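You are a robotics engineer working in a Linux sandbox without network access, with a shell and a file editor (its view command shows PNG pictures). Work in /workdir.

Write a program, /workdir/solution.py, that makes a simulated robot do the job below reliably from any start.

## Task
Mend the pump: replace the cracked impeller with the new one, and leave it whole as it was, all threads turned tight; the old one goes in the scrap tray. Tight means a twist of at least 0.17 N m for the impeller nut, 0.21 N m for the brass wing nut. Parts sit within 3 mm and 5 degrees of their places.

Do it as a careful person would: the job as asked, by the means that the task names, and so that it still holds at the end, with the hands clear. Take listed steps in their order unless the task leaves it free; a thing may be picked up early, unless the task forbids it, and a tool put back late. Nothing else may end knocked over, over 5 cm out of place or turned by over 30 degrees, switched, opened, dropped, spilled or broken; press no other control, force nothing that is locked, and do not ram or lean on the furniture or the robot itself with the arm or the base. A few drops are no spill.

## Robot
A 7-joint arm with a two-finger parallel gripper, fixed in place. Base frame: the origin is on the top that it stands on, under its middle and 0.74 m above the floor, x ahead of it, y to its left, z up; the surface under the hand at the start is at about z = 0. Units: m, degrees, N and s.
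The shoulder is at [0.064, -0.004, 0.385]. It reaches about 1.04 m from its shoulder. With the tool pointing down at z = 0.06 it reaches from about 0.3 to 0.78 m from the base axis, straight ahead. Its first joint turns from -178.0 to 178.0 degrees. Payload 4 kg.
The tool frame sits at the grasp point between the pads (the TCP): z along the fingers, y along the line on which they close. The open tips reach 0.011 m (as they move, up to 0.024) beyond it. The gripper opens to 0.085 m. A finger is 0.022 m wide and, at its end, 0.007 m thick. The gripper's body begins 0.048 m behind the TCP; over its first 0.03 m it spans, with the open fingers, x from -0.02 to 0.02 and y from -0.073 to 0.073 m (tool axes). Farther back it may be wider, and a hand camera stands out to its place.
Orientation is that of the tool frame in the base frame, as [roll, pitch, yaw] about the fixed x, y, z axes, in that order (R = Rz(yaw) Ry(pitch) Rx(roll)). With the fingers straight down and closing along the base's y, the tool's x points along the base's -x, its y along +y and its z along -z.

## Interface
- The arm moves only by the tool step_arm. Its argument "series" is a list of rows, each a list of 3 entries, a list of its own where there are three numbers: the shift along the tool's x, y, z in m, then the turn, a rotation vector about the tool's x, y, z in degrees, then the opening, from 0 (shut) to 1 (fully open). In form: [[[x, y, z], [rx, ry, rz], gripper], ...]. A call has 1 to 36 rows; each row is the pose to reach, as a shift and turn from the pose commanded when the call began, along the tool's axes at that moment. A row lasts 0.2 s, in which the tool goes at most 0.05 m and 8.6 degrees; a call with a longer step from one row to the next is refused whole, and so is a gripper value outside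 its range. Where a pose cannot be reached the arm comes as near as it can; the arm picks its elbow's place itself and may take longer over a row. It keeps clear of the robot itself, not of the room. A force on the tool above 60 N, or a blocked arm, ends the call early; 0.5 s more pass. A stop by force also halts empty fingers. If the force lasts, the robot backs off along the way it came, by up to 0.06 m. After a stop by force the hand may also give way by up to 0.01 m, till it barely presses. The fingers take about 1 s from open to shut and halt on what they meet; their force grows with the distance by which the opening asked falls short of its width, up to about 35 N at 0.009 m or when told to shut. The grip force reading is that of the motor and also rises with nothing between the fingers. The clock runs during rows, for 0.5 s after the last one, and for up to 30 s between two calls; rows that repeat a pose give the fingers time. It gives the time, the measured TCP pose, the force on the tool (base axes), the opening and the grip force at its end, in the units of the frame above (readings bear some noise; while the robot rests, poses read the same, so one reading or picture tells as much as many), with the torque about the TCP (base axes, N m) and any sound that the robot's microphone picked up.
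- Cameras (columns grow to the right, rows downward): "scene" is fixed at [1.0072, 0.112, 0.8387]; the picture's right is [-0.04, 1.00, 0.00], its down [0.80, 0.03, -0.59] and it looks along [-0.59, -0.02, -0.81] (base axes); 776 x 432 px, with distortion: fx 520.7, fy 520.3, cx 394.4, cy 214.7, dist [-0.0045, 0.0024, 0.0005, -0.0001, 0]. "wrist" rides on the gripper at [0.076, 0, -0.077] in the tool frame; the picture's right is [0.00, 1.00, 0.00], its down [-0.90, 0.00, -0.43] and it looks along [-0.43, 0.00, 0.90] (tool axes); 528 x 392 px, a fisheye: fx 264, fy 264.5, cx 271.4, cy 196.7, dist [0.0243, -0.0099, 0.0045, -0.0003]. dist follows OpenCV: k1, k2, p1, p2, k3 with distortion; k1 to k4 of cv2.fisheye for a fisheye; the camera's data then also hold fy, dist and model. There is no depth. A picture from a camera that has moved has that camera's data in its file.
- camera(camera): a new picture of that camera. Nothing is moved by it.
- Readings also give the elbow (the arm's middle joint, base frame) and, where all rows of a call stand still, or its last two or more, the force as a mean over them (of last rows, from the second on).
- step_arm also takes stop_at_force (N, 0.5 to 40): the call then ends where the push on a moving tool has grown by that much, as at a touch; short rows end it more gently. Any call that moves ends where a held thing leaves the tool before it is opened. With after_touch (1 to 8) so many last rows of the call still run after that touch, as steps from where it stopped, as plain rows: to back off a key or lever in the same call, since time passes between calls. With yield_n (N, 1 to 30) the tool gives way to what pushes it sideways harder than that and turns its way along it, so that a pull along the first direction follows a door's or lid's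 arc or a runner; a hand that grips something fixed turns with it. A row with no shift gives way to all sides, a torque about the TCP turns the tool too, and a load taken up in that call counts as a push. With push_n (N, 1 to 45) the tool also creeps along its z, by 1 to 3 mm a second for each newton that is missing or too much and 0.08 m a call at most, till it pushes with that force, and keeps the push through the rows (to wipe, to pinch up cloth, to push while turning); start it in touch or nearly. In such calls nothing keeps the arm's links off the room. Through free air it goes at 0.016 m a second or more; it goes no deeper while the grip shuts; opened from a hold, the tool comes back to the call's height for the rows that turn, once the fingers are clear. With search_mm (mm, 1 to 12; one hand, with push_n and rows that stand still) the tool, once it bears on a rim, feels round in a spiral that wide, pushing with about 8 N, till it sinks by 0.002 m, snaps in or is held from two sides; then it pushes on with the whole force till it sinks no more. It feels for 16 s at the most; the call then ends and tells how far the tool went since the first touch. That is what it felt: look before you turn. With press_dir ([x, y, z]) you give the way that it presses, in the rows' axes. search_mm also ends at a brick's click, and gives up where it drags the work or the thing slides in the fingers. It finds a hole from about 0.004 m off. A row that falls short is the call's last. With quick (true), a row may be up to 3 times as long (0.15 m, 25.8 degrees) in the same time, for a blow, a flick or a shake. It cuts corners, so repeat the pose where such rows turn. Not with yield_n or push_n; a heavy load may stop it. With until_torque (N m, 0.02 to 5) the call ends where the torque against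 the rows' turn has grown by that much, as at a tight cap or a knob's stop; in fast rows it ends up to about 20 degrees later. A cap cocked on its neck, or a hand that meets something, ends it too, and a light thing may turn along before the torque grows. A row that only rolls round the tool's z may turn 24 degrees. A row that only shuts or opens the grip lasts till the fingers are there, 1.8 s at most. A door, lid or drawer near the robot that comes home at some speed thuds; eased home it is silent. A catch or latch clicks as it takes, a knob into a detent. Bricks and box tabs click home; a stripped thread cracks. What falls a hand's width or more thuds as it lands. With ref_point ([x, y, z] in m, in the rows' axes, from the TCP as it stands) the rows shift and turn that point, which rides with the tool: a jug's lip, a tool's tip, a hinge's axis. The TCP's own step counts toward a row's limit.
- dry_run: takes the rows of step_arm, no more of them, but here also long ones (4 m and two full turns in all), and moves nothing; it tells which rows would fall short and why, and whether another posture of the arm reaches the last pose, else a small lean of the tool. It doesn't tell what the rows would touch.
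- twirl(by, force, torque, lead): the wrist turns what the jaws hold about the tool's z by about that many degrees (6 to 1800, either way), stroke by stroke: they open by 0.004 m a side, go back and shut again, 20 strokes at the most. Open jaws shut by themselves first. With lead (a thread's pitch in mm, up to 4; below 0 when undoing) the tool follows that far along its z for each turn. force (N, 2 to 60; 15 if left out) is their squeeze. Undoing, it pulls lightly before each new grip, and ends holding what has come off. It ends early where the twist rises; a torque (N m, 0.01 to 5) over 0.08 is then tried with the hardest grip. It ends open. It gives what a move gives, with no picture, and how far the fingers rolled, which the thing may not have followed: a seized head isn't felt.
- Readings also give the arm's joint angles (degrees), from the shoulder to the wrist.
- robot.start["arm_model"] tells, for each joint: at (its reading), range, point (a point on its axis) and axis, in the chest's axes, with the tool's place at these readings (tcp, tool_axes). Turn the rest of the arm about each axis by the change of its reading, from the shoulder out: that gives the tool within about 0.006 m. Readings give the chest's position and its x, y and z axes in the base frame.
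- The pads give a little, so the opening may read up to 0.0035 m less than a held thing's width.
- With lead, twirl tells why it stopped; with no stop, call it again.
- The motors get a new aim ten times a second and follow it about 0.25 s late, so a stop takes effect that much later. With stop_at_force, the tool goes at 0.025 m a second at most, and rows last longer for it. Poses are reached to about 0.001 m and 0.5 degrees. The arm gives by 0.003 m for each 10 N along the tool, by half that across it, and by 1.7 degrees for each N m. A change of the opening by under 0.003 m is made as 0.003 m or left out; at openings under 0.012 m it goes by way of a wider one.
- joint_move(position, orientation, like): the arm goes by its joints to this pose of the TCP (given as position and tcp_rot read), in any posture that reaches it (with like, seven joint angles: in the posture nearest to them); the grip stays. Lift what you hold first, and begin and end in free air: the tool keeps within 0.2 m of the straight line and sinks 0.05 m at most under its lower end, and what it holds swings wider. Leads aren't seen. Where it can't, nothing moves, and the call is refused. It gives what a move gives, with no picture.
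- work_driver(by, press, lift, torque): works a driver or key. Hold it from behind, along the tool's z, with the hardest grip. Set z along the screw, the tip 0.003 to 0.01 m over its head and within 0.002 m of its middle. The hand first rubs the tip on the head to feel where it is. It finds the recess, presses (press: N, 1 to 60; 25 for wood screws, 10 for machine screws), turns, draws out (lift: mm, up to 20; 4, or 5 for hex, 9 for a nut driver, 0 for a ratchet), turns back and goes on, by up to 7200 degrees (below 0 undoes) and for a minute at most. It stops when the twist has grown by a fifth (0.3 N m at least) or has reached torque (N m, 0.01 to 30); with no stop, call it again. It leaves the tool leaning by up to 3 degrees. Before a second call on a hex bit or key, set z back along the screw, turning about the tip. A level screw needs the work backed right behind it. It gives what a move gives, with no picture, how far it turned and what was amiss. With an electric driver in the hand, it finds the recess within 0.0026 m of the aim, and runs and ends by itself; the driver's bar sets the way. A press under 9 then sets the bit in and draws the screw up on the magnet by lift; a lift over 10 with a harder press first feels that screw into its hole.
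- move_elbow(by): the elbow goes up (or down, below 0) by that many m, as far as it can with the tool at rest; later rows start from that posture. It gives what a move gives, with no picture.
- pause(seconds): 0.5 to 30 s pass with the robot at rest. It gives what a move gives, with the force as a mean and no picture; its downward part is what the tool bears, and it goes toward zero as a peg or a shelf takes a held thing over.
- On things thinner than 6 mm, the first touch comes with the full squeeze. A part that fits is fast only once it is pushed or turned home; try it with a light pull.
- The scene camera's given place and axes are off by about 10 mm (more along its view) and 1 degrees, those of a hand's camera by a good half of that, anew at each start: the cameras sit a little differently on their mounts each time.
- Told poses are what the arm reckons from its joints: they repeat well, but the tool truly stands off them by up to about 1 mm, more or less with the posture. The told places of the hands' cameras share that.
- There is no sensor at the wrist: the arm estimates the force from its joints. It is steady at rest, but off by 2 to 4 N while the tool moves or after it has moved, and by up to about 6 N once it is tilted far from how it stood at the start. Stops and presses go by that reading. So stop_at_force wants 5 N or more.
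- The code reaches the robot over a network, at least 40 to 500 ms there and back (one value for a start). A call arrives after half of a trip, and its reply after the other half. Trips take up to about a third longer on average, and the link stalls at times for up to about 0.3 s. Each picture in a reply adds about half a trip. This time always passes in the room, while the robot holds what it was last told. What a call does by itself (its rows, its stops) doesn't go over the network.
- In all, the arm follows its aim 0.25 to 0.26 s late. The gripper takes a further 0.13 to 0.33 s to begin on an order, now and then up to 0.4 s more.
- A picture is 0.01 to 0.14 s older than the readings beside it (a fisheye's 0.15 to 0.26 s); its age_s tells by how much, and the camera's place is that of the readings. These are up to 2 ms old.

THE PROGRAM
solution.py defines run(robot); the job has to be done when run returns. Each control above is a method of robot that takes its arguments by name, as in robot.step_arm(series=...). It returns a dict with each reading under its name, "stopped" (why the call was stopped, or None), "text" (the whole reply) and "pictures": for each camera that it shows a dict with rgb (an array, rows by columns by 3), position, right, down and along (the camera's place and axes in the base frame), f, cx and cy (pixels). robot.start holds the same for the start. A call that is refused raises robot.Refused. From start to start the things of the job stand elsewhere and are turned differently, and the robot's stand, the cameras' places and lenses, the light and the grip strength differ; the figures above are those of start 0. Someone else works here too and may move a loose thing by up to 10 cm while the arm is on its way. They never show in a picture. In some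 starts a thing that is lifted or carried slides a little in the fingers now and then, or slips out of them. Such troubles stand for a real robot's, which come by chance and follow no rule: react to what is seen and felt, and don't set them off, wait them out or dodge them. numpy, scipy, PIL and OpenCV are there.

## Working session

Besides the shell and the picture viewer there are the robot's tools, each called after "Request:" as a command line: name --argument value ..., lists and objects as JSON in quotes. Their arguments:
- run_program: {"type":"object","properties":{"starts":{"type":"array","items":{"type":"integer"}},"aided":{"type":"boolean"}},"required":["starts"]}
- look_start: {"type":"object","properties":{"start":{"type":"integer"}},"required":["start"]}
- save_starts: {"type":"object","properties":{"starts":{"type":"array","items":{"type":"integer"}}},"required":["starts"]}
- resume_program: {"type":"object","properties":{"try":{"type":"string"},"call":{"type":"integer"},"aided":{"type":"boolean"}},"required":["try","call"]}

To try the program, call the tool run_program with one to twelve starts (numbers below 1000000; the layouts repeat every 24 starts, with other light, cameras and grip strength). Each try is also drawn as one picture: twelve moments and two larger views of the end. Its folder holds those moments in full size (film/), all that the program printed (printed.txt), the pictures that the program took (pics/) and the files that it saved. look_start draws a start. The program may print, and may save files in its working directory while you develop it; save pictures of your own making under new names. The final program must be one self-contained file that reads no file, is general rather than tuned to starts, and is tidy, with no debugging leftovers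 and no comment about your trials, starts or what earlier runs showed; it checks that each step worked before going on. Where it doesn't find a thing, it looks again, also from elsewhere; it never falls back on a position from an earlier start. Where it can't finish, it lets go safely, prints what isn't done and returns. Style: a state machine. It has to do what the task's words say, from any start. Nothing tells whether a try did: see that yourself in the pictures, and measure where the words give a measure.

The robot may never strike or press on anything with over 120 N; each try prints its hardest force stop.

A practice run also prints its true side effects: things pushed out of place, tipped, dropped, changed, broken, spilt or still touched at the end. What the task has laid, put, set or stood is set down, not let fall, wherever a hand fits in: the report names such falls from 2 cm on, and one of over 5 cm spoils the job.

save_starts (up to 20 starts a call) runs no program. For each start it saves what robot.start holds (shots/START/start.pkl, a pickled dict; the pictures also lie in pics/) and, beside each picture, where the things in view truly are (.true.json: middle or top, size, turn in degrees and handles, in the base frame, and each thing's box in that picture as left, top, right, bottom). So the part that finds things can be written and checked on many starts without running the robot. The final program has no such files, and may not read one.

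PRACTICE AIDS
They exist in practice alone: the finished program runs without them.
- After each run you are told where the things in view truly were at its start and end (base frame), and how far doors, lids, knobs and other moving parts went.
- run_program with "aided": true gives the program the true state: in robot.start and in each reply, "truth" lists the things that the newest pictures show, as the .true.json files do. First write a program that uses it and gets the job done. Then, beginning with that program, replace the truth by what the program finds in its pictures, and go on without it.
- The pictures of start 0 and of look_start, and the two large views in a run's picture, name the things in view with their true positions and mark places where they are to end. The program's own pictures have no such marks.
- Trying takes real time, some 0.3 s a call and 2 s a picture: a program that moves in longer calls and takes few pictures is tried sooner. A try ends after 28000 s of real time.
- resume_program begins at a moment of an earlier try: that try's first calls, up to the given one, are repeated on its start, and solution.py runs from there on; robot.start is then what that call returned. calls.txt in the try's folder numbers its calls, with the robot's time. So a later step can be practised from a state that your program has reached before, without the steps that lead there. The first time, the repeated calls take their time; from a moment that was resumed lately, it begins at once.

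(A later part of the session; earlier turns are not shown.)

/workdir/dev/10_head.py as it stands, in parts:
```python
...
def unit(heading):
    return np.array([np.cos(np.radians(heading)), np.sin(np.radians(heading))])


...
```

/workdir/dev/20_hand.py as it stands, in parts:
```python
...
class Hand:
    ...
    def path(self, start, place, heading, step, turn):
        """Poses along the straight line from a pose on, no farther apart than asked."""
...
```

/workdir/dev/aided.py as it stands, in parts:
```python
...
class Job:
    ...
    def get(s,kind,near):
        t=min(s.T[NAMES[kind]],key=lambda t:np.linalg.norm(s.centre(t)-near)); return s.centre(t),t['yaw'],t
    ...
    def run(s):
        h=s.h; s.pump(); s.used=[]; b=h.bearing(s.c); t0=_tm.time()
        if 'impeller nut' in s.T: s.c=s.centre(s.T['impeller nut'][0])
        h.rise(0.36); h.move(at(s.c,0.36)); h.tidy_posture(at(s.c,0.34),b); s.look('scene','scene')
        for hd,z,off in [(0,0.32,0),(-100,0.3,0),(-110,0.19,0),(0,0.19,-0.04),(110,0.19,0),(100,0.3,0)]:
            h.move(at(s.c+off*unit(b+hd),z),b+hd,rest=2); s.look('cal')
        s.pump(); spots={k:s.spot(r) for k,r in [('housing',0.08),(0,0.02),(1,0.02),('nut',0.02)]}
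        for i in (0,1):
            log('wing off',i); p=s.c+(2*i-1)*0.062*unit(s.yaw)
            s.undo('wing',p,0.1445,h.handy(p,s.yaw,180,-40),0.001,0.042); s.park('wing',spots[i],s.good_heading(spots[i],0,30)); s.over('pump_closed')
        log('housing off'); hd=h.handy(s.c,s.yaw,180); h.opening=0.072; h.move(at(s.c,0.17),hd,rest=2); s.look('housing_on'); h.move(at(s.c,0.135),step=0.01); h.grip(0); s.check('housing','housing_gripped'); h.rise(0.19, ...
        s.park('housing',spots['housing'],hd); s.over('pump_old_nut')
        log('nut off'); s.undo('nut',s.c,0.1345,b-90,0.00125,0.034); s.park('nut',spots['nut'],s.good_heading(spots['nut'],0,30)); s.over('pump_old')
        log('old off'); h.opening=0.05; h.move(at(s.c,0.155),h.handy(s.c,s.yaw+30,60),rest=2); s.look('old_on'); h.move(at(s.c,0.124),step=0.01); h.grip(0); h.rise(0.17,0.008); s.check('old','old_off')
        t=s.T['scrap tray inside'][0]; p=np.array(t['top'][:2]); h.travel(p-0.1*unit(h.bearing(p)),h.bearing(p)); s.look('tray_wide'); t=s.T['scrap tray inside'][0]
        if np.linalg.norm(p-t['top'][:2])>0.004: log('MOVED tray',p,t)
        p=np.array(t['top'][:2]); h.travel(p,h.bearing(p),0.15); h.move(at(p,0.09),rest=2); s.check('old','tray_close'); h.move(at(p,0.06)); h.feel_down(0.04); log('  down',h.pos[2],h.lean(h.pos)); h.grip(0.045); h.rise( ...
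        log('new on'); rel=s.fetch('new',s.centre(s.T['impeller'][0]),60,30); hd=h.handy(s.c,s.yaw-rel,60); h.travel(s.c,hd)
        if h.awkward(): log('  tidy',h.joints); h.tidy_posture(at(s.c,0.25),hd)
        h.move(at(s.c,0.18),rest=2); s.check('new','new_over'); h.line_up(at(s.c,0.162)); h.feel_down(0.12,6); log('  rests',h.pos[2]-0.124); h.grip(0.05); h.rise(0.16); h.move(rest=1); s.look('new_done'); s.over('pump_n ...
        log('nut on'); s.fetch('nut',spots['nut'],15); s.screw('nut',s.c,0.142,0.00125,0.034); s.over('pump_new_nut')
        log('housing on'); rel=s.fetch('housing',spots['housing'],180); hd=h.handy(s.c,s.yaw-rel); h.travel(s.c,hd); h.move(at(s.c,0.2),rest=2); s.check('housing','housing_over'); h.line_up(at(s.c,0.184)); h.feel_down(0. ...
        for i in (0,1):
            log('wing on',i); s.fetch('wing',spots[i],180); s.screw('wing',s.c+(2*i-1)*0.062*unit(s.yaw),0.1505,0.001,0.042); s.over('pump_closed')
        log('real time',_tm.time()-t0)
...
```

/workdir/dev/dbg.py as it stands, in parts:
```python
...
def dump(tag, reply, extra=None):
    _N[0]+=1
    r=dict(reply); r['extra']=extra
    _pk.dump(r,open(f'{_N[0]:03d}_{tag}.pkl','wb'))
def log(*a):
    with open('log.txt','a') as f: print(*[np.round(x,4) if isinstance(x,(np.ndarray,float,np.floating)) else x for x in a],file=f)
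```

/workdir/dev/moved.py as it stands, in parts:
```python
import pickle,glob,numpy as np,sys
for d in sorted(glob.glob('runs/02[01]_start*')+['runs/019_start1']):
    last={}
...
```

View /workdir/v/t.png

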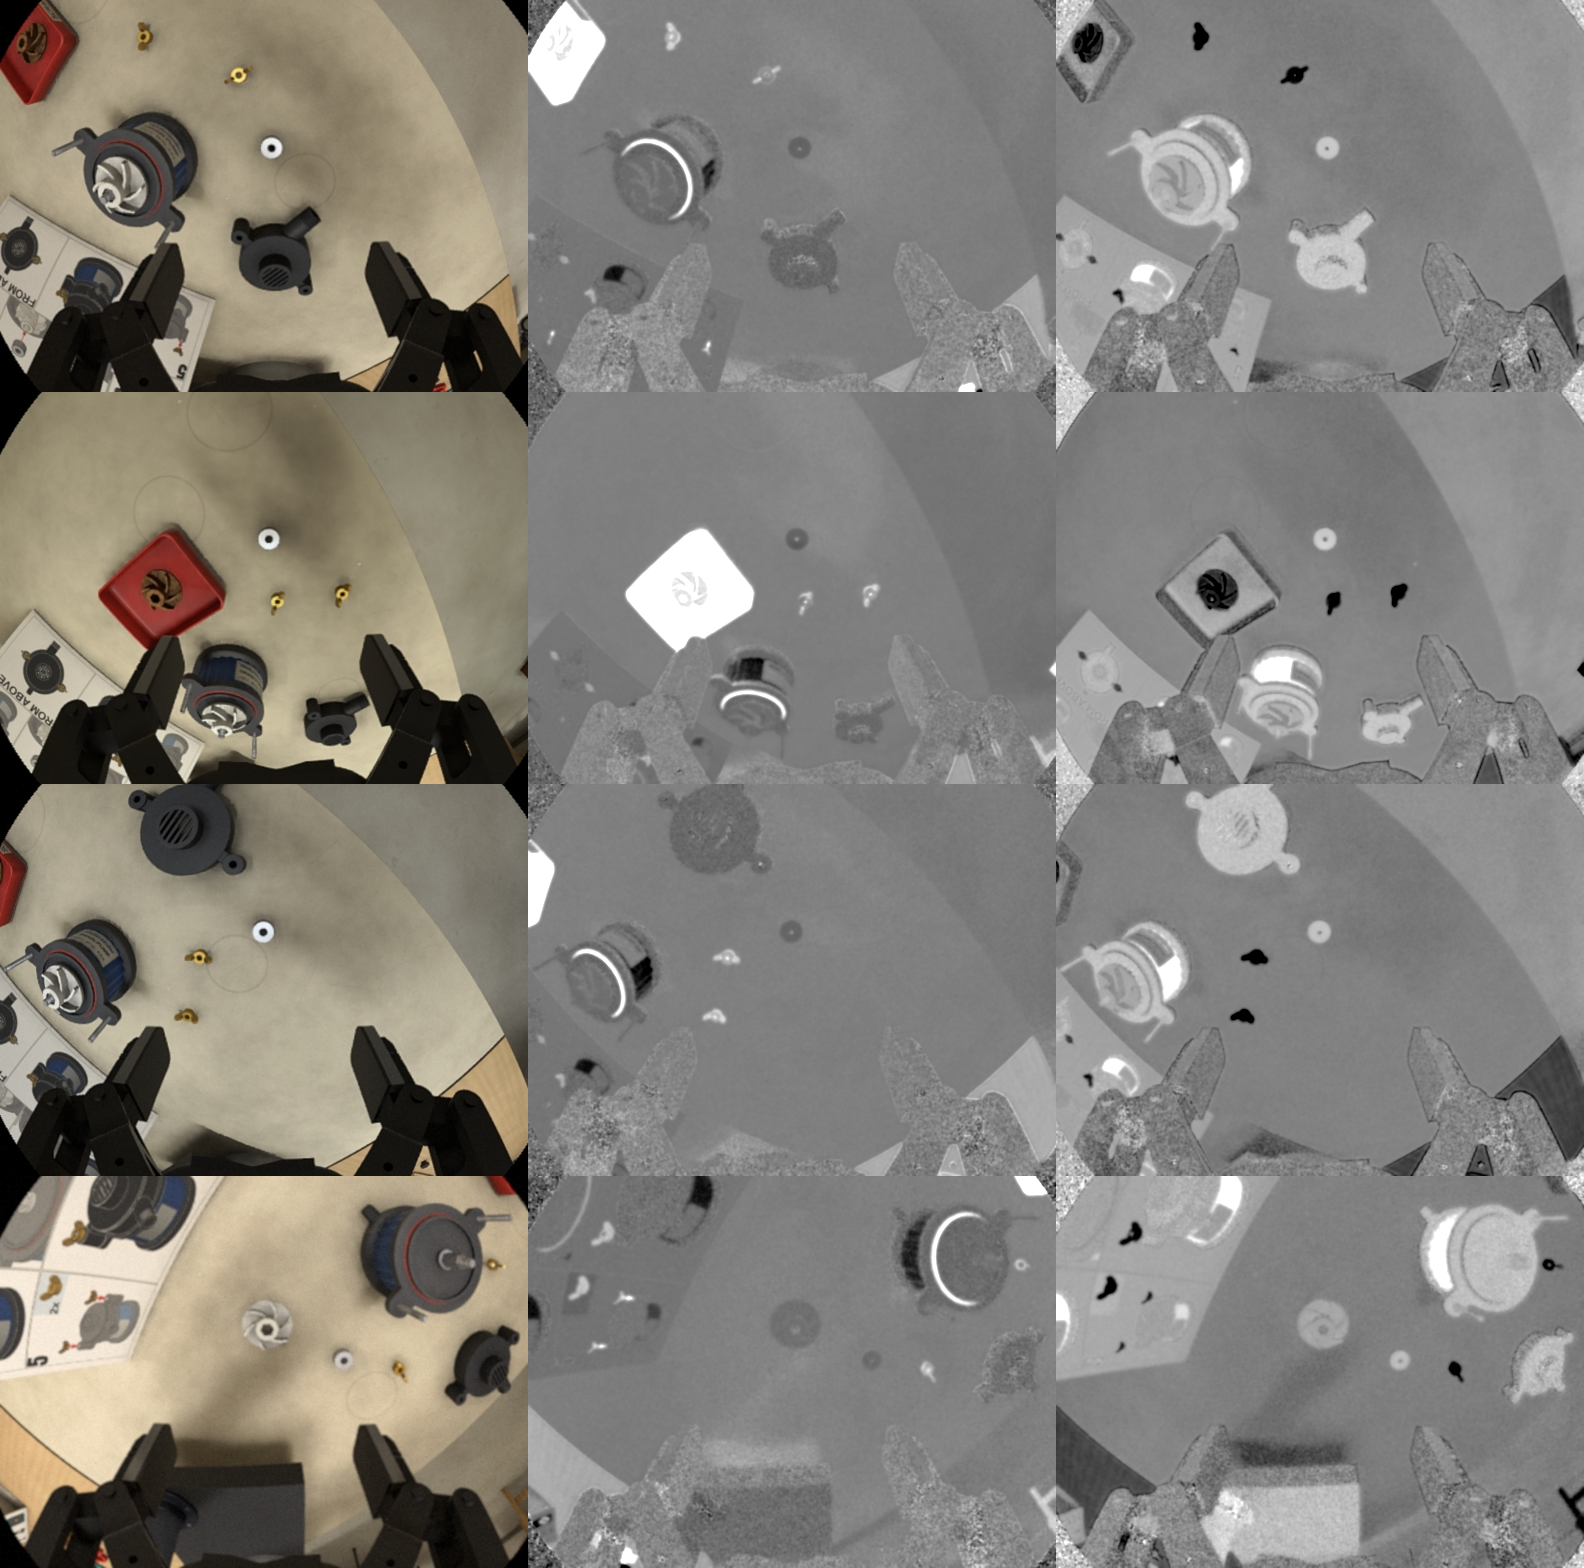

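```bash
cd /workdir && python3 - <<'E'
import pickle,cv2,numpy as np
def crop(f,l,t,w,cam='wrist'):
    im=pickle.load(open(f,'rb'))['pictures'][cam]['rgb'][t:t+w,l:l+w,::-1]
    im=cv2.resize(im,(400,400),interpolation=cv2.INTER_CUBIC); return (255*(im/255.)**0.65).astype(np.uint8)
R='runs/021_start'
a=[crop(R+'17/043_nut_wide.pkl',40,90,170),crop(R+'20/036_new_wide.pkl',345,10,170),crop(R+'9/043_nut_wide.pkl',160,230,130),crop(R+'17/043_nut_wide.pkl',215,190,120)]
b=[crop(R+'8/022_trouble.pkl',70,90,170),crop(R+'8/022_trouble.pkl',210,140,150),crop(R+'4/068_trouble_scene.pkl',290,205,130,'scene'),crop(R+'5/035_pump_bare.pkl',160,70,220)]
c=[crop(R+'4/067_trouble.pkl',280,145,50),crop(R+'22/011_trouble.pkl',400,110,60),crop(R+'5/044_nut_close.pkl',135,95,70),crop(R+'5/037_new_close.pkl',230,160,100)]
cv2.imwrite('v/t.png',np.vstack([np.hstack(x) for x in(a,b,c)]))
o=pickle.load(open('/workdir/runs/021_start5/003_cal.pkl','rb')); p=o['pictures']['wrist']; print({k:v for k,v in p.items() if k!='rgb'}); print(o['truth'])
E
```

```text
{'position': array([0.3592, 0.5574, 0.4002]), 'right': array([ 0.879 , -0.477 ,  0.0028]), 'down': array([-0.4313, -0.7923,  0.4317]), 'along': array([-0.2037, -0.3806, -0.902 ]), 'f': 264.0, 'cx': 271.4, 'cy': 196.7, 'fy': 264.5, 'dist': array([ 0.0243, -0.0099,  0.0045, -0.0003]), 'model': 'fisheye', 'age_s': 0.199}
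[{'name': 'impeller', 'centre': [0.449, 0.385, 0.013], 'size': [0.056, 0.056, 0.025], 'yaw': 178.0, 'tilt': 0, 'foot_top_z': [0.0, 0.025]}, {'name': 'pump housing', 'centre': [0.339, 0.49, 0.104], 'size': [0.145, 0.128, 0.052], 'yaw': 90.0, 'tilt': 0, 'foot_top_z': [0.078, 0.13]}, {'name': 'impeller nut', 'centre': [0.322, 0.49, 0.116], 'size': [0.024, 0.024, 0.015], 'yaw': 90.0, 'tilt': 0, 'foot_top_z': [0.109, 0.124]}, {'name': 'brass wing nut', 'centre': [0.322, 0.428, 0.12], 'size': [0.032, 0.016, 0.02], 'yaw': 90.0, 'tilt': 0, 'foot_top_z': [0.11, 0.13]}, {'name': 'brass wing nut', 'centre': [0.322, 0.552, 0.12], 'size': [0.032, 0.016, 0.02], 'yaw': 90.0, 'tilt': 0, 'foot_top_z': [0.11, 0.13]}, {'name': 'scrap tray inside', 'top': [0.317, 0.74, 0.004], 'size': [0.128, 0.098], 'yaw': 86.0}, {'name': 'pump motor', 'centre': [0.314, 0.49, 0.061], 'size': [0.146, 0.128, 0.121], 'yaw': 90.0, 'tilt': 0, 'foot_top_z': [0.0, 0.121]}, {'name': 'drain pump leaflet', 'centre': [0.03, 0.55, 0.133], 'size': [0.42, 0.193, 0.265], 'yaw': 80.0, 'tilt': 0, 'foot_top_z': [0.0, 0.265]}, {'name': 'scrap tray', 'centre': [0.317, 0.74, 0.016], 'size': [0.14, 0.11, 0.032], 'yaw': 86.0, 'tilt': 0, 'foot_top_z': [0.0, 0.032]}]
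```

View /workdir/v/t.png

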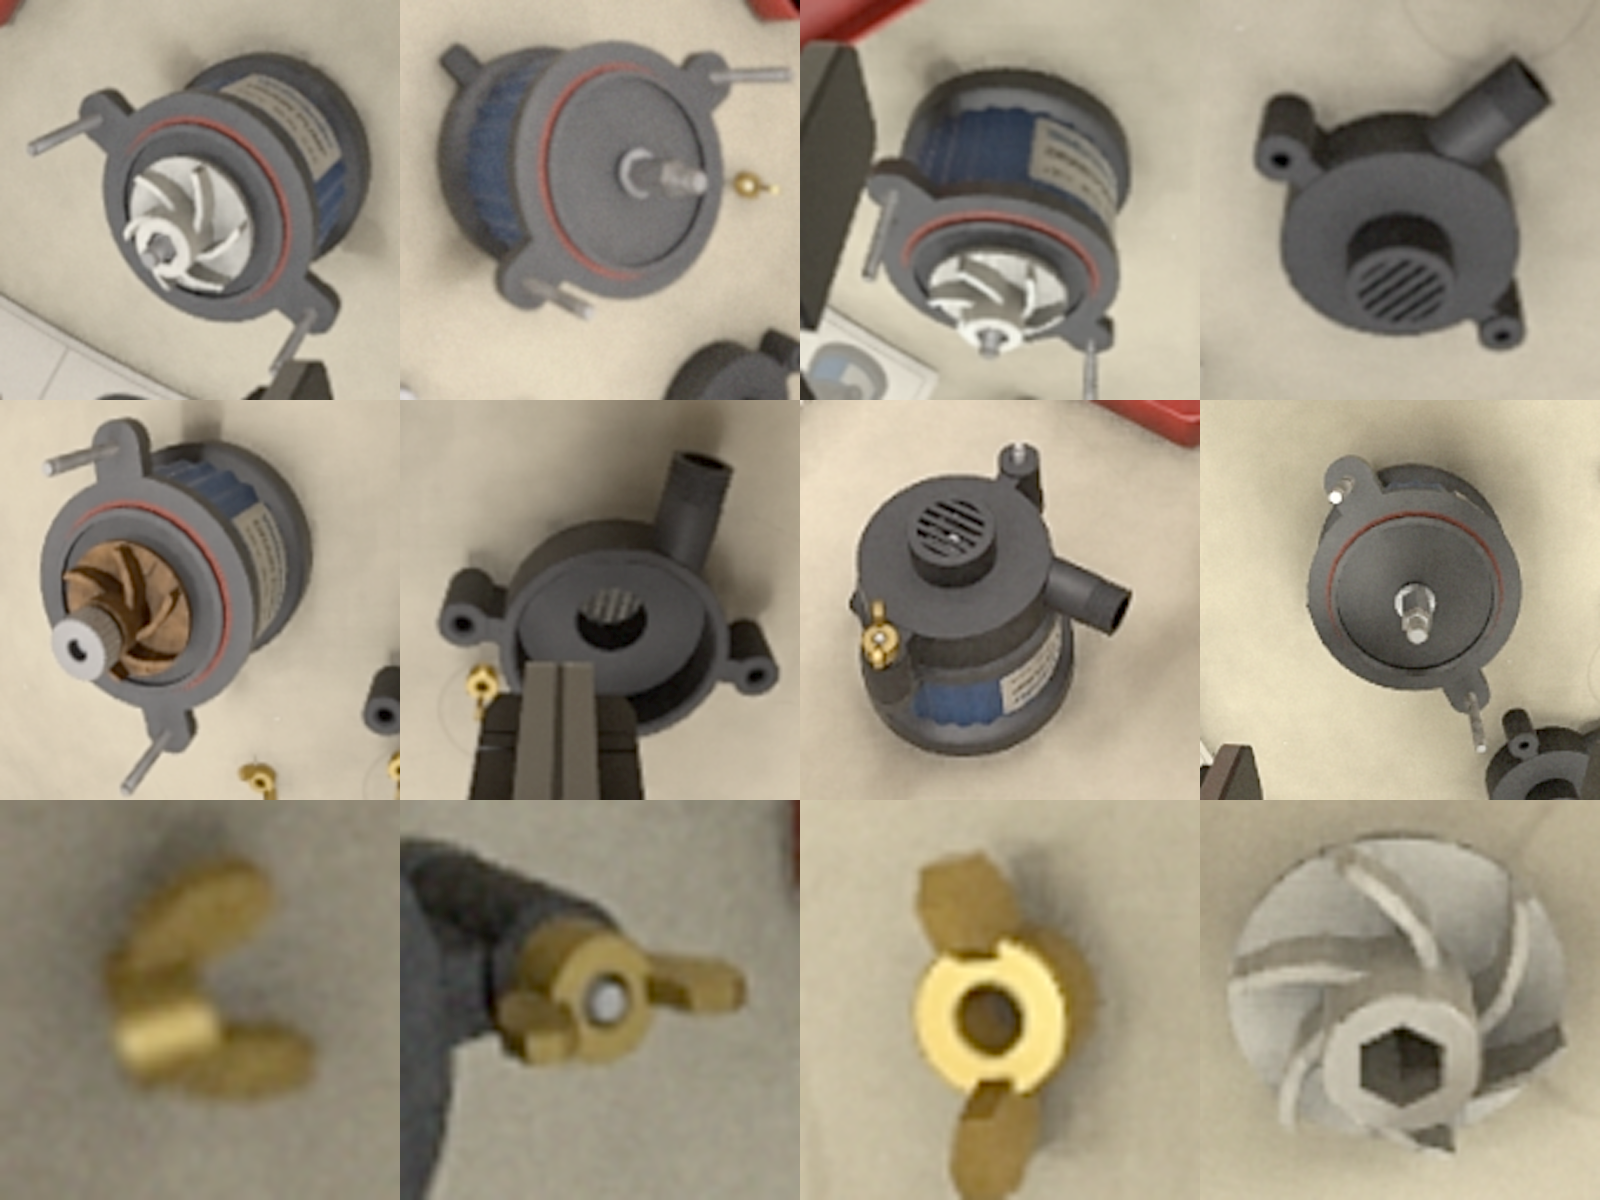

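```bash
cd /workdir && cat > dev/30_sight.py <<'E'
# ---------------------------------------------------------------- sight

FINGERS = [[(-104, 38), (-88, 38), (-58, 112), (-56, 140), (-20, 200), (-280, 200), (-280, 160), (-185, 84), (-135, 84)],
           [(104, 38), (88, 38), (58, 112), (56, 140), (20, 200), (280, 200), (280, 160), (185, 84), (135, 84)]]


def ramp(x, low, high):
    return np.clip((x - low) / (high - low), 0, 1).astype(np.float32)


def sample(image, pixels):
    flat = pixels.reshape(-1, 2)
    return ndimage.map_coordinates(image, [flat[:, 1], flat[:, 0]], order=1, mode="nearest").reshape(pixels.shape[:-1])


class View:
    """A picture of the hand camera, taken with the fingers wide open, and what its colours say."""

    def __init__(self, picture, mount):
        self.picture, self.mount = picture, mount
        self.place = np.array(picture["position"], float)
        self.axes = Rotation.from_matrix(np.column_stack([picture[k] for k in ("right", "down", "along")])).as_matrix()
        self.focal = np.array([picture["f"], picture["fy"]])
        self.centre = np.array([picture["cx"], picture["cy"]])
        self.read_colours(picture["rgb"].astype(np.float32))

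    def read_colours(self, rgb):
        rows, cols = np.indices(rgb.shape[:2])
        across, down = np.abs(cols - self.centre[0]) / self.focal[0], (rows - self.centre[1]) / self.focal[1]
        fingers = down > np.interp(across, [0, 0.2, 0.31, 0.47, 0.54, 0.72, 1.0], [0.5, 0.47, 0.11, 0.11, 0.28, 0.3, 0.55])
        self.clear = (~fingers & (np.hypot(across, down) < 1.05) & (rows > 1) & (cols > 1)
                      & (cols < rgb.shape[1] - 2)).astype(np.float32)
        red, green, blue = np.moveaxis(np.log(cv2.GaussianBlur(rgb, (0, 0), 0.8) + 6), 2, 0)
        cool, rosy = blue - (red + green) / 2, red - green
        middle = (self.clear > 0) & (np.hypot(across, down) < 0.6)
        bench = middle & (green > np.median(green[middle]) - 0.3)
        bench &= cool < np.percentile(cool[bench], 25) + 0.06
        tint, blush, level = (np.median(x[bench]) for x in (cool, rosy, green))
        cool, rosy, light = cool - tint, rosy - blush, green - level
        soft = cv2.GaussianBlur(rgb, (0, 0), 0.6) + 6
        chroma = soft[..., 2] - np.exp(tint) * (soft[..., 0] + soft[..., 1]) / 2
        tray = ramp(rosy + 0.8 * cool, 0.2, 0.4)
        self.shade = {
            "dark": ramp(-light, 0.3, 0.7) * ramp(cool, -0.02, 0.08),
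            "grey": ramp(cool, 0.04, 0.12) * ramp(light, -1.3, -0.9),
            "brass": ramp(-cool, 0.2, 0.45) * (1 - tray),
            "red": tray,
            "bench": ramp(-np.abs(cool + 0.03), -0.13, -0.08) * ramp(light, -1.4, -1.1) * (1 - tray)}
        self.relief = {"dark": -soft[..., 1] / 60, "grey": chroma / 15, "brass": -chroma / 20,
                       "red": (soft[..., 0] - np.exp(blush) * soft[..., 1]) / 40}

    def project(self, points, mount=None):
        mount = self.mount if mount is None else mount
        local = ((points - self.place) @ self.axes - mount[:3]) @ Rotation.from_rotvec(mount[3:]).as_matrix()
        off_axis = np.maximum(np.hypot(local[..., 0], local[..., 1]), 1e-9)
        angle = np.minimum(np.arctan2(off_axis, local[..., 2]), 1.5)
        bent = angle * np.polyval([*self.picture["dist"][::-1], 1], angle ** 2)
        return self.centre + self.focal * local[..., :2] * (bent / off_axis)[..., None]

    def outline(self, solids, spacing=2.5):
        """Points of these convex solids that lie on their joint silhouette, its normals, and its area as a mask."""
        mask = np.zeros(self.clear.shape, np.uint8)
        points, normals = [], []
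        for solid in solids:
            pixels = self.project(solid)
            hull = cv2.convexHull(pixels.astype(np.float32), returnPoints=False)[:, 0]
            cv2.fillConvexPoly(mask, np.round(pixels[hull] * 16).astype(np.int32), 1, shift=4)
            loop = np.append(hull, hull[0])
            sides = np.diff(pixels[loop], axis=0)
            run = np.append(0, np.cumsum(np.linalg.norm(sides, axis=1) + 1e-6))
            steps = np.interp(np.arange(spacing / 2, run[-1], spacing), run, np.arange(len(loop)))
            side, share = steps.astype(int), (steps % 1)[:, None]
            points.append(solid[loop[side]] * (1 - share) + solid[loop[side + 1]] * share)
            normals.append(sides[side][:, ::-1] * [1, -1] / np.diff(run)[side, None])
        points, normals = np.vstack(points), np.vstack(normals)
        outside = self.project(points) + 2.2 * normals
        keep = (sample(mask.astype(np.float32), outside) < 0.1) & (sample(self.clear, outside) > 0.9)
        return points[keep], normals[keep], mask

    def edges(self, points, normals, colour, reach):
        """The picture's edge of that colour nearest to each point of an outline, and how clear it is."""
        pixels = self.project(points)
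        offsets = np.arange(-reach - 2, reach + 2.1, 0.5)
        profile = sample(self.relief[colour], pixels[:, None] + offsets[:, None] * normals[:, None])
        fall = np.clip(profile[:, :-4] - profile[:, 4:], 0, None)
        offsets = offsets[2:-2]
        best = offsets[np.argmax(fall * np.exp(-(offsets / reach) ** 2), axis=1)]
        weight = fall ** 2 * (np.abs(offsets - best[:, None]) < 1.6) + 1e-9
        found = weight @ offsets / weight.sum(axis=1)
        strength = np.sqrt(weight.max(axis=1))
        return pixels + found[:, None] * normals, ramp(strength, 0.15, 0.5)
E
cat > dev/off.py <<'E'
import sys,pickle,glob,os,time
for f in ('10_head','30_sight'): exec(open(f'/workdir/dev/{f}.py').read())
def load(f): return pickle.load(open(f,'rb'))
def view(f,mount): 
    o=load(f); v=View(o['pictures']['wrist'],mount); v.truth=o.get('truth',[]); v.name=f; return v
def tr(v,name): return [t for t in v.truth if t['name']==name]
def centre(t):
    c=np.array(t['centre'][:2])
    if t['name']=='pump housing': c=c+0.017*unit(t['yaw']+90)
    if t['name']=='pump motor': c=c-0.008*unit(t['yaw']+90)
    return c
def draw(v,pts,s=3,box=None,size=None,extra=()):
    im=(255*(v.picture['rgb'][...,::-1]/255.)**0.7).astype(np.uint8); px=v.project(pts)
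    if box is None:
        c=(px.min(0)+px.max(0))/2; w=int(max((px.max(0)-px.min(0)).max()/2+10,20))
    else: c,w=box
    s=size/(2*w); M=np.array([[s,0,-(c[0]-w)*s],[0,s,-(c[1]-w)*s]]); im=cv2.warpAffine(im,M,(size,size),flags=cv2.INTER_CUBIC)
    for p in px: cv2.circle(im,tuple(np.round((p-c+w)*s).astype(int)),1,(0,255,0),-1)
    for p in extra: cv2.circle(im,tuple(np.round((p-c+w)*s).astype(int)),1,(0,0,255),-1)
    return im
def sheet(ims,cols,out='/workdir/v/t.png'):
    ims=list(ims)
    while len(ims)%cols: ims.append(np.zeros_like(ims[0]))
    cv2.imwrite(out,np.vstack([np.hstack(ims[i:i+cols]) for i in range(0,len(ims),cols)]))
E
cat > dev/dims.py <<'E'
exec(open('/workdir/dev/off.py').read())
def drum(r,z0,z1,x=0,y=0,r1=None,n=48):
    a=unit(np.arange(n)*360/n).T
    return np.vstack([np.c_[a*r+[x,y],np.full(n,z0)],np.c_[a*(r if r1 is None else r1)+[x,y],np.full(n,z1)]])
def pipe(r,y0,y1,x,z): return drum(r,y0,y1,x,z,n=24)[:,[0,2,1]]
D=dict(base_r=55,base_h=12,body_r=47,fl_r=56,fl_z0=70,ear_r=11,gl_r=7,gl_z=20,gl_y=72,
 h_r=47,h_z=30,he_r=10.5,he_z=32,web=4,web_z=30,o_r=12,o_x=18,o_z=15,o_y=-81,boss_r=22,
 w_r=8,w_h=10,w_t=2,a_x=7,a_z=2,b_x=16,b_z=12,c_x=16,c_z=18,d_x=12,d_z=20,e_x=8,e_z=17,f_x=6,f_z=10)
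def motor(d):
    return [drum(d['base_r'],0,d['base_h']),drum(d['body_r'],0,75),drum(d['fl_r'],d['fl_z0'],78),
      np.vstack([drum(d['ear_r'],d['fl_z0'],78,x,n=24) for x in(-62,62)]),pipe(d['gl_r'],40,d['gl_y'],0,d['gl_z'])]
def housing(d):
    return [drum(d['h_r'],0,d['h_z']),drum(d['boss_r'],0,52),pipe(d['o_r'],-20,d['o_y'],d['o_x'],d['o_z'])]+[drum(d['he_r'],0,d['he_z'],x,n=24) for x in(-62,62)]+[np.array([[x,y,z] for x in(-60,60) for y in(-d['web'],d['web']) for z in(0,d['web_z'])],float)]
def wing(d):
    return [drum(d['w_r'],0,d['w_h'],n=24)]+[np.array([[s*d[k+'_x'],y,d[k+'_z']] for k in 'abcdef' for y in(-d['w_t'],d['w_t'])],float) for s in(-1,1)]
def pump(d,stage):
    s=[('dark',x) for x in motor(d)]
    if stage>=1: s+=[('dark',x+[0,0,78]) for x in housing(d)]
    if stage>=2: s+=[('brass',x+[k,0,110]) for x in wing(d) for k in(-62,62)]
    return s
def place(pts,p): 
    return pts/1000@Rotation.from_euler('z',p[2],degrees=True).as_matrix().T+[p[0],p[1],0]
if __name__=='__main__':
    ims=[]
    for st in (5,22):
        vs=[view(f,np.zeros(6)) for f in sorted(glob.glob(f'runs/021_start{st}/*_cal.pkl'))]
        t=tr(vs[0],'pump motor')[0]; p=[*centre(t),t['yaw']]
        for v in vs:
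            pts,n,m=v.outline([place(x,p) for c,x in pump(D,2)]); ims.append(draw(v,pts,size=390,extra=v.project(pts)+3*n))
    sheet(ims,4)
E
python3 dev/dims.py
```

```text
(no output)
```

View /workdir/v/t.png

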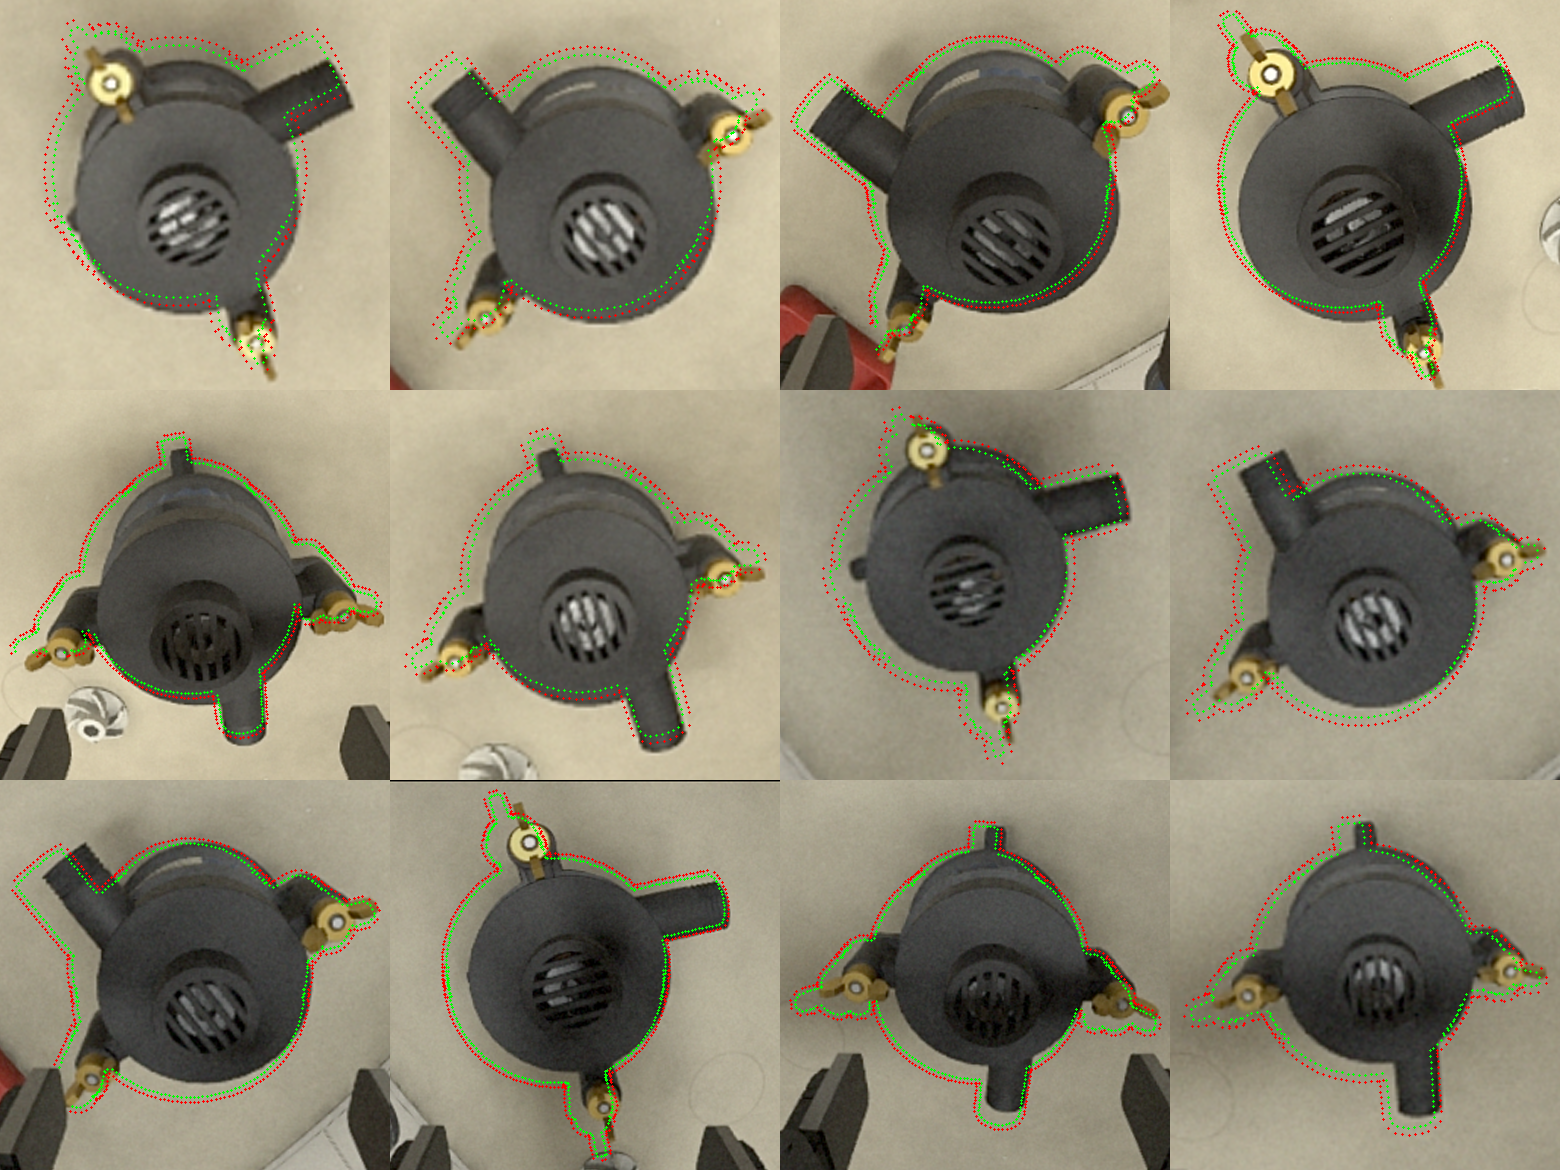

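```bash
cd /workdir && cat > dev/dimsfit.py <<'E'
exec(open('/workdir/dev/dims.py').read().split("if __name__")[0])
def outl(v,solids,spacing=3.0):
    mask=np.zeros(v.clear.shape,np.uint8); I=[];J=[];S=[];N=[]; base=0
    for solid in solids:
        px=v.project(solid); hull=cv2.convexHull(px.astype(np.float32),returnPoints=False)[:,0]
        cv2.fillConvexPoly(mask,np.round(px[hull]*16).astype(np.int32),1,shift=4)
        loop=np.append(hull,hull[0]); sides=np.diff(px[loop],axis=0); run=np.append(0,np.cumsum(np.linalg.norm(sides,axis=1)+1e-6))
        st=np.interp(np.arange(spacing/2,run[-1],spacing),run,np.arange(len(loop))); side=st.astype(int)
        I.append(loop[side]+base);J.append(loop[side+1]+base);S.append(st%1);N.append(sides[side][:,::-1]*[1,-1]/np.diff(run)[side,None]); base+=len(solid)
    I,J,S,N=map(np.concatenate,(I,J,S,N)); A=np.vstack(solids); P=A[I]*(1-S[:,None])+A[J]*S[:,None]
    o=v.project(P)+2.2*N; k=(sample(mask.astype(np.float32),o)<0.1)&(sample(v.clear,o)>0.9)
    return I[k],J[k],S[k][:,None],N[k],P[k]
MODEL=dict(closed=(lambda d:motor(d)+[x+[0,0,78] for x in housing(d)],'dark'),motor=(motor,'dark'),housing=(housing,'dark'),wing=(wing,'brass'),
  wings=(lambda d:[x+[k,0,110] for x in wing(d) for k in(-62,62)],'brass'))
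names=list(D); X=[D[k] for k in names]; step=[0.05]*len(X); prior=[3.0]*len(X)
def new(vals,st,pr):
    i=len(X); X.extend(vals); step.extend(st); prior.extend(pr); return np.arange(i,len(X))
obs=[]; runs={}
for d in ['runs/019_start1']+[f'runs/021_start{s}' for s in(4,5,6,8,9,12,16,17,20,22)]:
    mi=new([0]*6,[1e-5]*3+[1e-4]*3,[0.006]*3+[0.012]*3); pi=None; bi=new([0],[0.01],[0.2]); P={}
    for f in sorted(glob.glob(d+'/*.pkl')):
        tag=os.path.basename(f)[4:-4]
        if tag not in('cal','pump_bare','pump_old','pump_new','housing_wide','housing_close','wing_close','wing_wide','nut_wide'): continue
        v=view(f,np.zeros(6)); v.shade={'bench':v.shade['bench']}; v.relief={k:v.relief[k] for k in('dark','brass')}
        def pose(t):
            key=(t['name'],)+tuple(np.round(centre(t),2))
            if key not in P: P[key]=new([*centre(t),t['yaw']],[1e-5,1e-5,0.01],[0.003,0.003,3])
            return P[key]
        if pi is None: t=tr(v,'pump motor')[0]; pi=new([*centre(t),t['yaw']],[1e-5,1e-5,0.01],[0.003,0.003,3]); runs[d]=(mi,pi,bi,np.array([*centre(t),t['yaw']]))
        if tag=='cal': obs+=[(v,'closed',mi,pi,bi),(v,'wings',mi,pi,bi)]
        elif tag.startswith('pump'): obs.append((v,'motor',mi,pi,bi))
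        elif tag.startswith('housing'): obs+=[(v,'housing',mi,pose(tr(v,'pump housing')[0]),bi),(v,'motor',mi,pi,bi)]
        else:
            for t in tr(v,'brass wing nut'):
                if t['foot_top_z'][0]<0.002 and t['tilt']<3 and np.linalg.norm(v.project(np.array(t['centre']))-v.centre)<170: obs.append((v,'wing',mi,pose(t),bi))
X=np.array(X,float); X0=X.copy(); step=np.array(step); prior=np.array(prior); nd=len(names)
def verts(m,x): return np.vstack(MODEL[m][0](dict(zip(names,x[:nd]))))
for it,reach in enumerate([12,10,8,6,4,4,3,3,2.5,2,2,2,2]):
    H=np.diag(1/prior**2); g=(X0-X)/prior**2; rs={m:[] for m in MODEL}
    V={m:verts(m,X) for m in MODEL}; dV={m:[] for m in MODEL}
    if it>=2:
      for m in MODEL:
        for k in range(nd):
            x=X.copy(); x[k]+=step[k]; w=verts(m,x)
            if np.abs(w-V[m]).max()>0: dV[m].append((k,w))
    for v,m,mi,pi,bi in obs:
        v.mount=X[mi]; sol=[place(s,X[pi]) for s in MODEL[m][0](dict(zip(names,X[:nd])))]
        I,J,S,N,Pt=outl(v,sol,3.0 if MODEL[m][1]=='dark' else 1.5)
        if len(I)<5: continue
        e,w=v.edges(Pt,N,MODEL[m][1],reach)
        if MODEL[m][1]=='dark': w=w*sample(v.shade['bench'],e+3*N)
        def res(x,A):
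            return ((v.project(place(A[I]*(1-S)+A[J]*S,x[pi]),x[mi])-e)*N).sum(1)+(x[bi] if MODEL[m][1]=='dark' else 0)
        r=res(X,V[m]); cols=[];Jm=[]
        for k in [*mi,*pi,*bi]:
            x=X.copy(); x[k]+=step[k]; cols.append(k); Jm.append((res(x,V[m])-r)/step[k])
        for k,A in dV[m]: cols.append(k); Jm.append((res(X,A)-r)/step[k])
        Jm=np.array(Jm).T; ww=w/(1+(r/(reach/3))**2); H[np.ix_(cols,cols)]+=Jm.T@(Jm*ww[:,None]); g[cols]-=Jm.T@(ww*r); rs[m]+=list(r[w>0.5])
    X=X+np.linalg.solve(H,g); print(it,{m:round(np.median(np.abs(r)),2) for m,r in rs.items()})
print({k:round(x,1) for k,x in zip(names,X)})
for d,(mi,pi,bi,t) in runs.items(): print(d,np.round(X[mi][:3]*1000,1),np.round(np.degrees(X[mi][3:]),2),np.round((X[pi]-t)*[1000,1000,1],2),X[bi].round(2))
pickle.dump((dict(zip(names,X)),{d:X[r[0]] for d,r in runs.items()}),open('dev/fit.pk','wb'))
ims=[]
for v,m,mi,pi,bi in [o for o in obs if 'start5' in o[0].name and o[1]!='wings'][:20]:
    v.mount=X[mi]; pts=v.outline([place(s,X[pi]) for s in MODEL[m][0](dict(zip(names,X[:nd])))])[0]
    if len(pts): ims.append(draw(v,pts,size=310))
sheet(ims,5)
E
time python3 dev/dimsfit.py
```

```text
0 {'closed': np.float64(3.82), 'motor': np.float64(4.31), 'housing': np.float64(3.42), 'wing': np.float64(3.97), 'wings': np.float64(4.07)}
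1 {'closed': np.float64(1.54), 'motor': np.float64(2.56), 'housing': np.float64(1.04), 'wing': np.float64(1.08), 'wings': np.float64(1.47)}
2 {'closed': np.float64(1.01), 'motor': np.float64(2.52), 'housing': np.float64(0.83), 'wing': np.float64(0.55), 'wings': np.float64(0.82)}
3 {'closed': np.float64(0.31), 'motor': np.float64(1.26), 'housing': np.float64(0.19), 'wing': np.float64(0.33), 'wings': np.float64(0.45)}
4 {'closed': np.float64(0.24), 'motor': np.float64(0.69), 'housing': np.float64(0.19), 'wing': np.float64(0.18), 'wings': np.float64(0.37)}
5 {'closed': np.float64(0.22), 'motor': np.float64(0.35), 'housing': np.float64(0.18), 'wing': np.float64(0.17), 'wings': np.float64(0.31)}
6 {'closed': np.float64(0.2), 'motor': np.float64(0.28), 'housing': np.float64(0.17), 'wing': np.float64(0.15), 'wings': np.float64(0.22)}
7 {'closed': np.float64(0.2), 'motor': np.float64(0.27), 'housing': np.float64(0.16), 'wing': np.float64(0.14), 'wings': np.float64(0.22)}
8 {'closed': np.float64(0.19), 'motor': np.float64(0.27), 'housing': np.float64(0.16), 'wing': np.float64(0.14), 'wings': np.float64(0.2)}
9 {'closed': np.float64(0.17), 'motor': np.float64(0.25), 'housing': np.float64(0.14), 'wing': np.float64(0.14), 'wings': np.float64(0.18)}
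10 {'closed': np.float64(0.17), 'motor': np.float64(0.24), 'housing': np.float64(0.14), 'wing': np.float64(0.14), 'wings': np.float64(0.18)}
11 {'closed': np.float64(0.17), 'motor': np.float64(0.24), 'housing': np.float64(0.14), 'wing': np.float64(0.14), 'wings': np.float64(0.18)}
12 {'closed': np.float64(0.17), 'motor': np.float64(0.24), 'housing': np.float64(0.14), 'wing': np.float64(0.14), 'wings': np.float64(0.18)}
{'base_r': np.float64(55.9), 'base_h': np.float64(19.8), 'body_r': np.float64(47.9), 'fl_r': np.float64(50.9), 'fl_z0': np.float64(68.4), 'ear_r': np.float64(10.9), 'gl_r': np.float64(7.1), 'gl_z': np.float64(9.6), 'gl_y': np.float64(71.5), 'h_r': np.float64(47.0), 'h_z': np.float64(29.1), 'he_r': np.float64(10.6), 'he_z': np.float64(31.8), 'web': np.float64(7.2), 'web_z': np.float64(25.5), 'o_r': np.float64(12.3), 'o_x': np.float64(16.0), 'o_z': np.float64(14.5), 'o_y': np.float64(-81.5), 'boss_r': np.float64(22.0), 'w_r': np.float64(7.7), 'w_h': np.float64(9.8), 'w_t': np.float64(1.6), 'a_x': np.float64(11.9), 'a_z': np.float64(4.9), 'b_x': np.float64(15.6), 'b_z': np.float64(11.5), 'c_x': np.float64(15.3), 'c_z': np.float64(17.8), 'd_x': np.float64(12.2), 'd_z': np.float64(19.8), 'e_x': np.float64(8.4), 'e_z': np.float64(17.5), 'f_x': np.float64(4.0), 'f_z': np.float64(-2.3)}
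runs/019_start1 [-6.3 -1.9 14.9] [-0.06 -0.11  0.38] [0.16 0.52 0.01] [-0.19]
runs/021_start4 [ 4.9 -2.1  0.5] [-0.49  0.43  0.34] [ 1.25 -0.66 -0.03] [-0.19]
runs/021_start5 [-5.5 -4.9  0.4] [ 0.42  0.18 -0.01] [ 0.13 -0.95 -0.03] [-0.1]
runs/021_start6 [ 2.6  3.6 13.3] [-0.66 -0.32  0.29] [-0.18 -0.48 -0.2 ] [-0.05]
runs/021_start8 [ 1.8 -3.1  0.6] [ 0.07 -0.43 -0.27] [-0.87 -0.83 -0.41] [-0.08]
runs/021_start9 [-1.1  0.  -1.9] [-0.63  0.63  0.69] [ 1.04  1.04 -0.23] [-0.14]
runs/021_start12 [4.6 1.9 1.5] [-0.26  0.71  0.28] [ 0.07 -0.7   0.02] [-0.1]
runs/021_start16 [-1.5 -1.7  9.1] [-0.52  0.9   0.35] [-1.3   0.33  0.02] [-0.13]
runs/021_start17 [-1.5  1.6  1.6] [-0.25  0.07  0.44] [-0.12 -0.75  0.01] [-0.15]
runs/021_start20 [ 2.3 -0.9 -0.1] [-0.16  0.6  -0.02] [ 0.23 -0.15 -0.14] [-0.19]
runs/021_start22 [-6.6  4.1 -9.5] [-0.12  0.1  -0.69] [-0.08  0.32  0.48] [-0.09]
real	0m17.877s
user	0m17.035s
sys	0m0.817s
```

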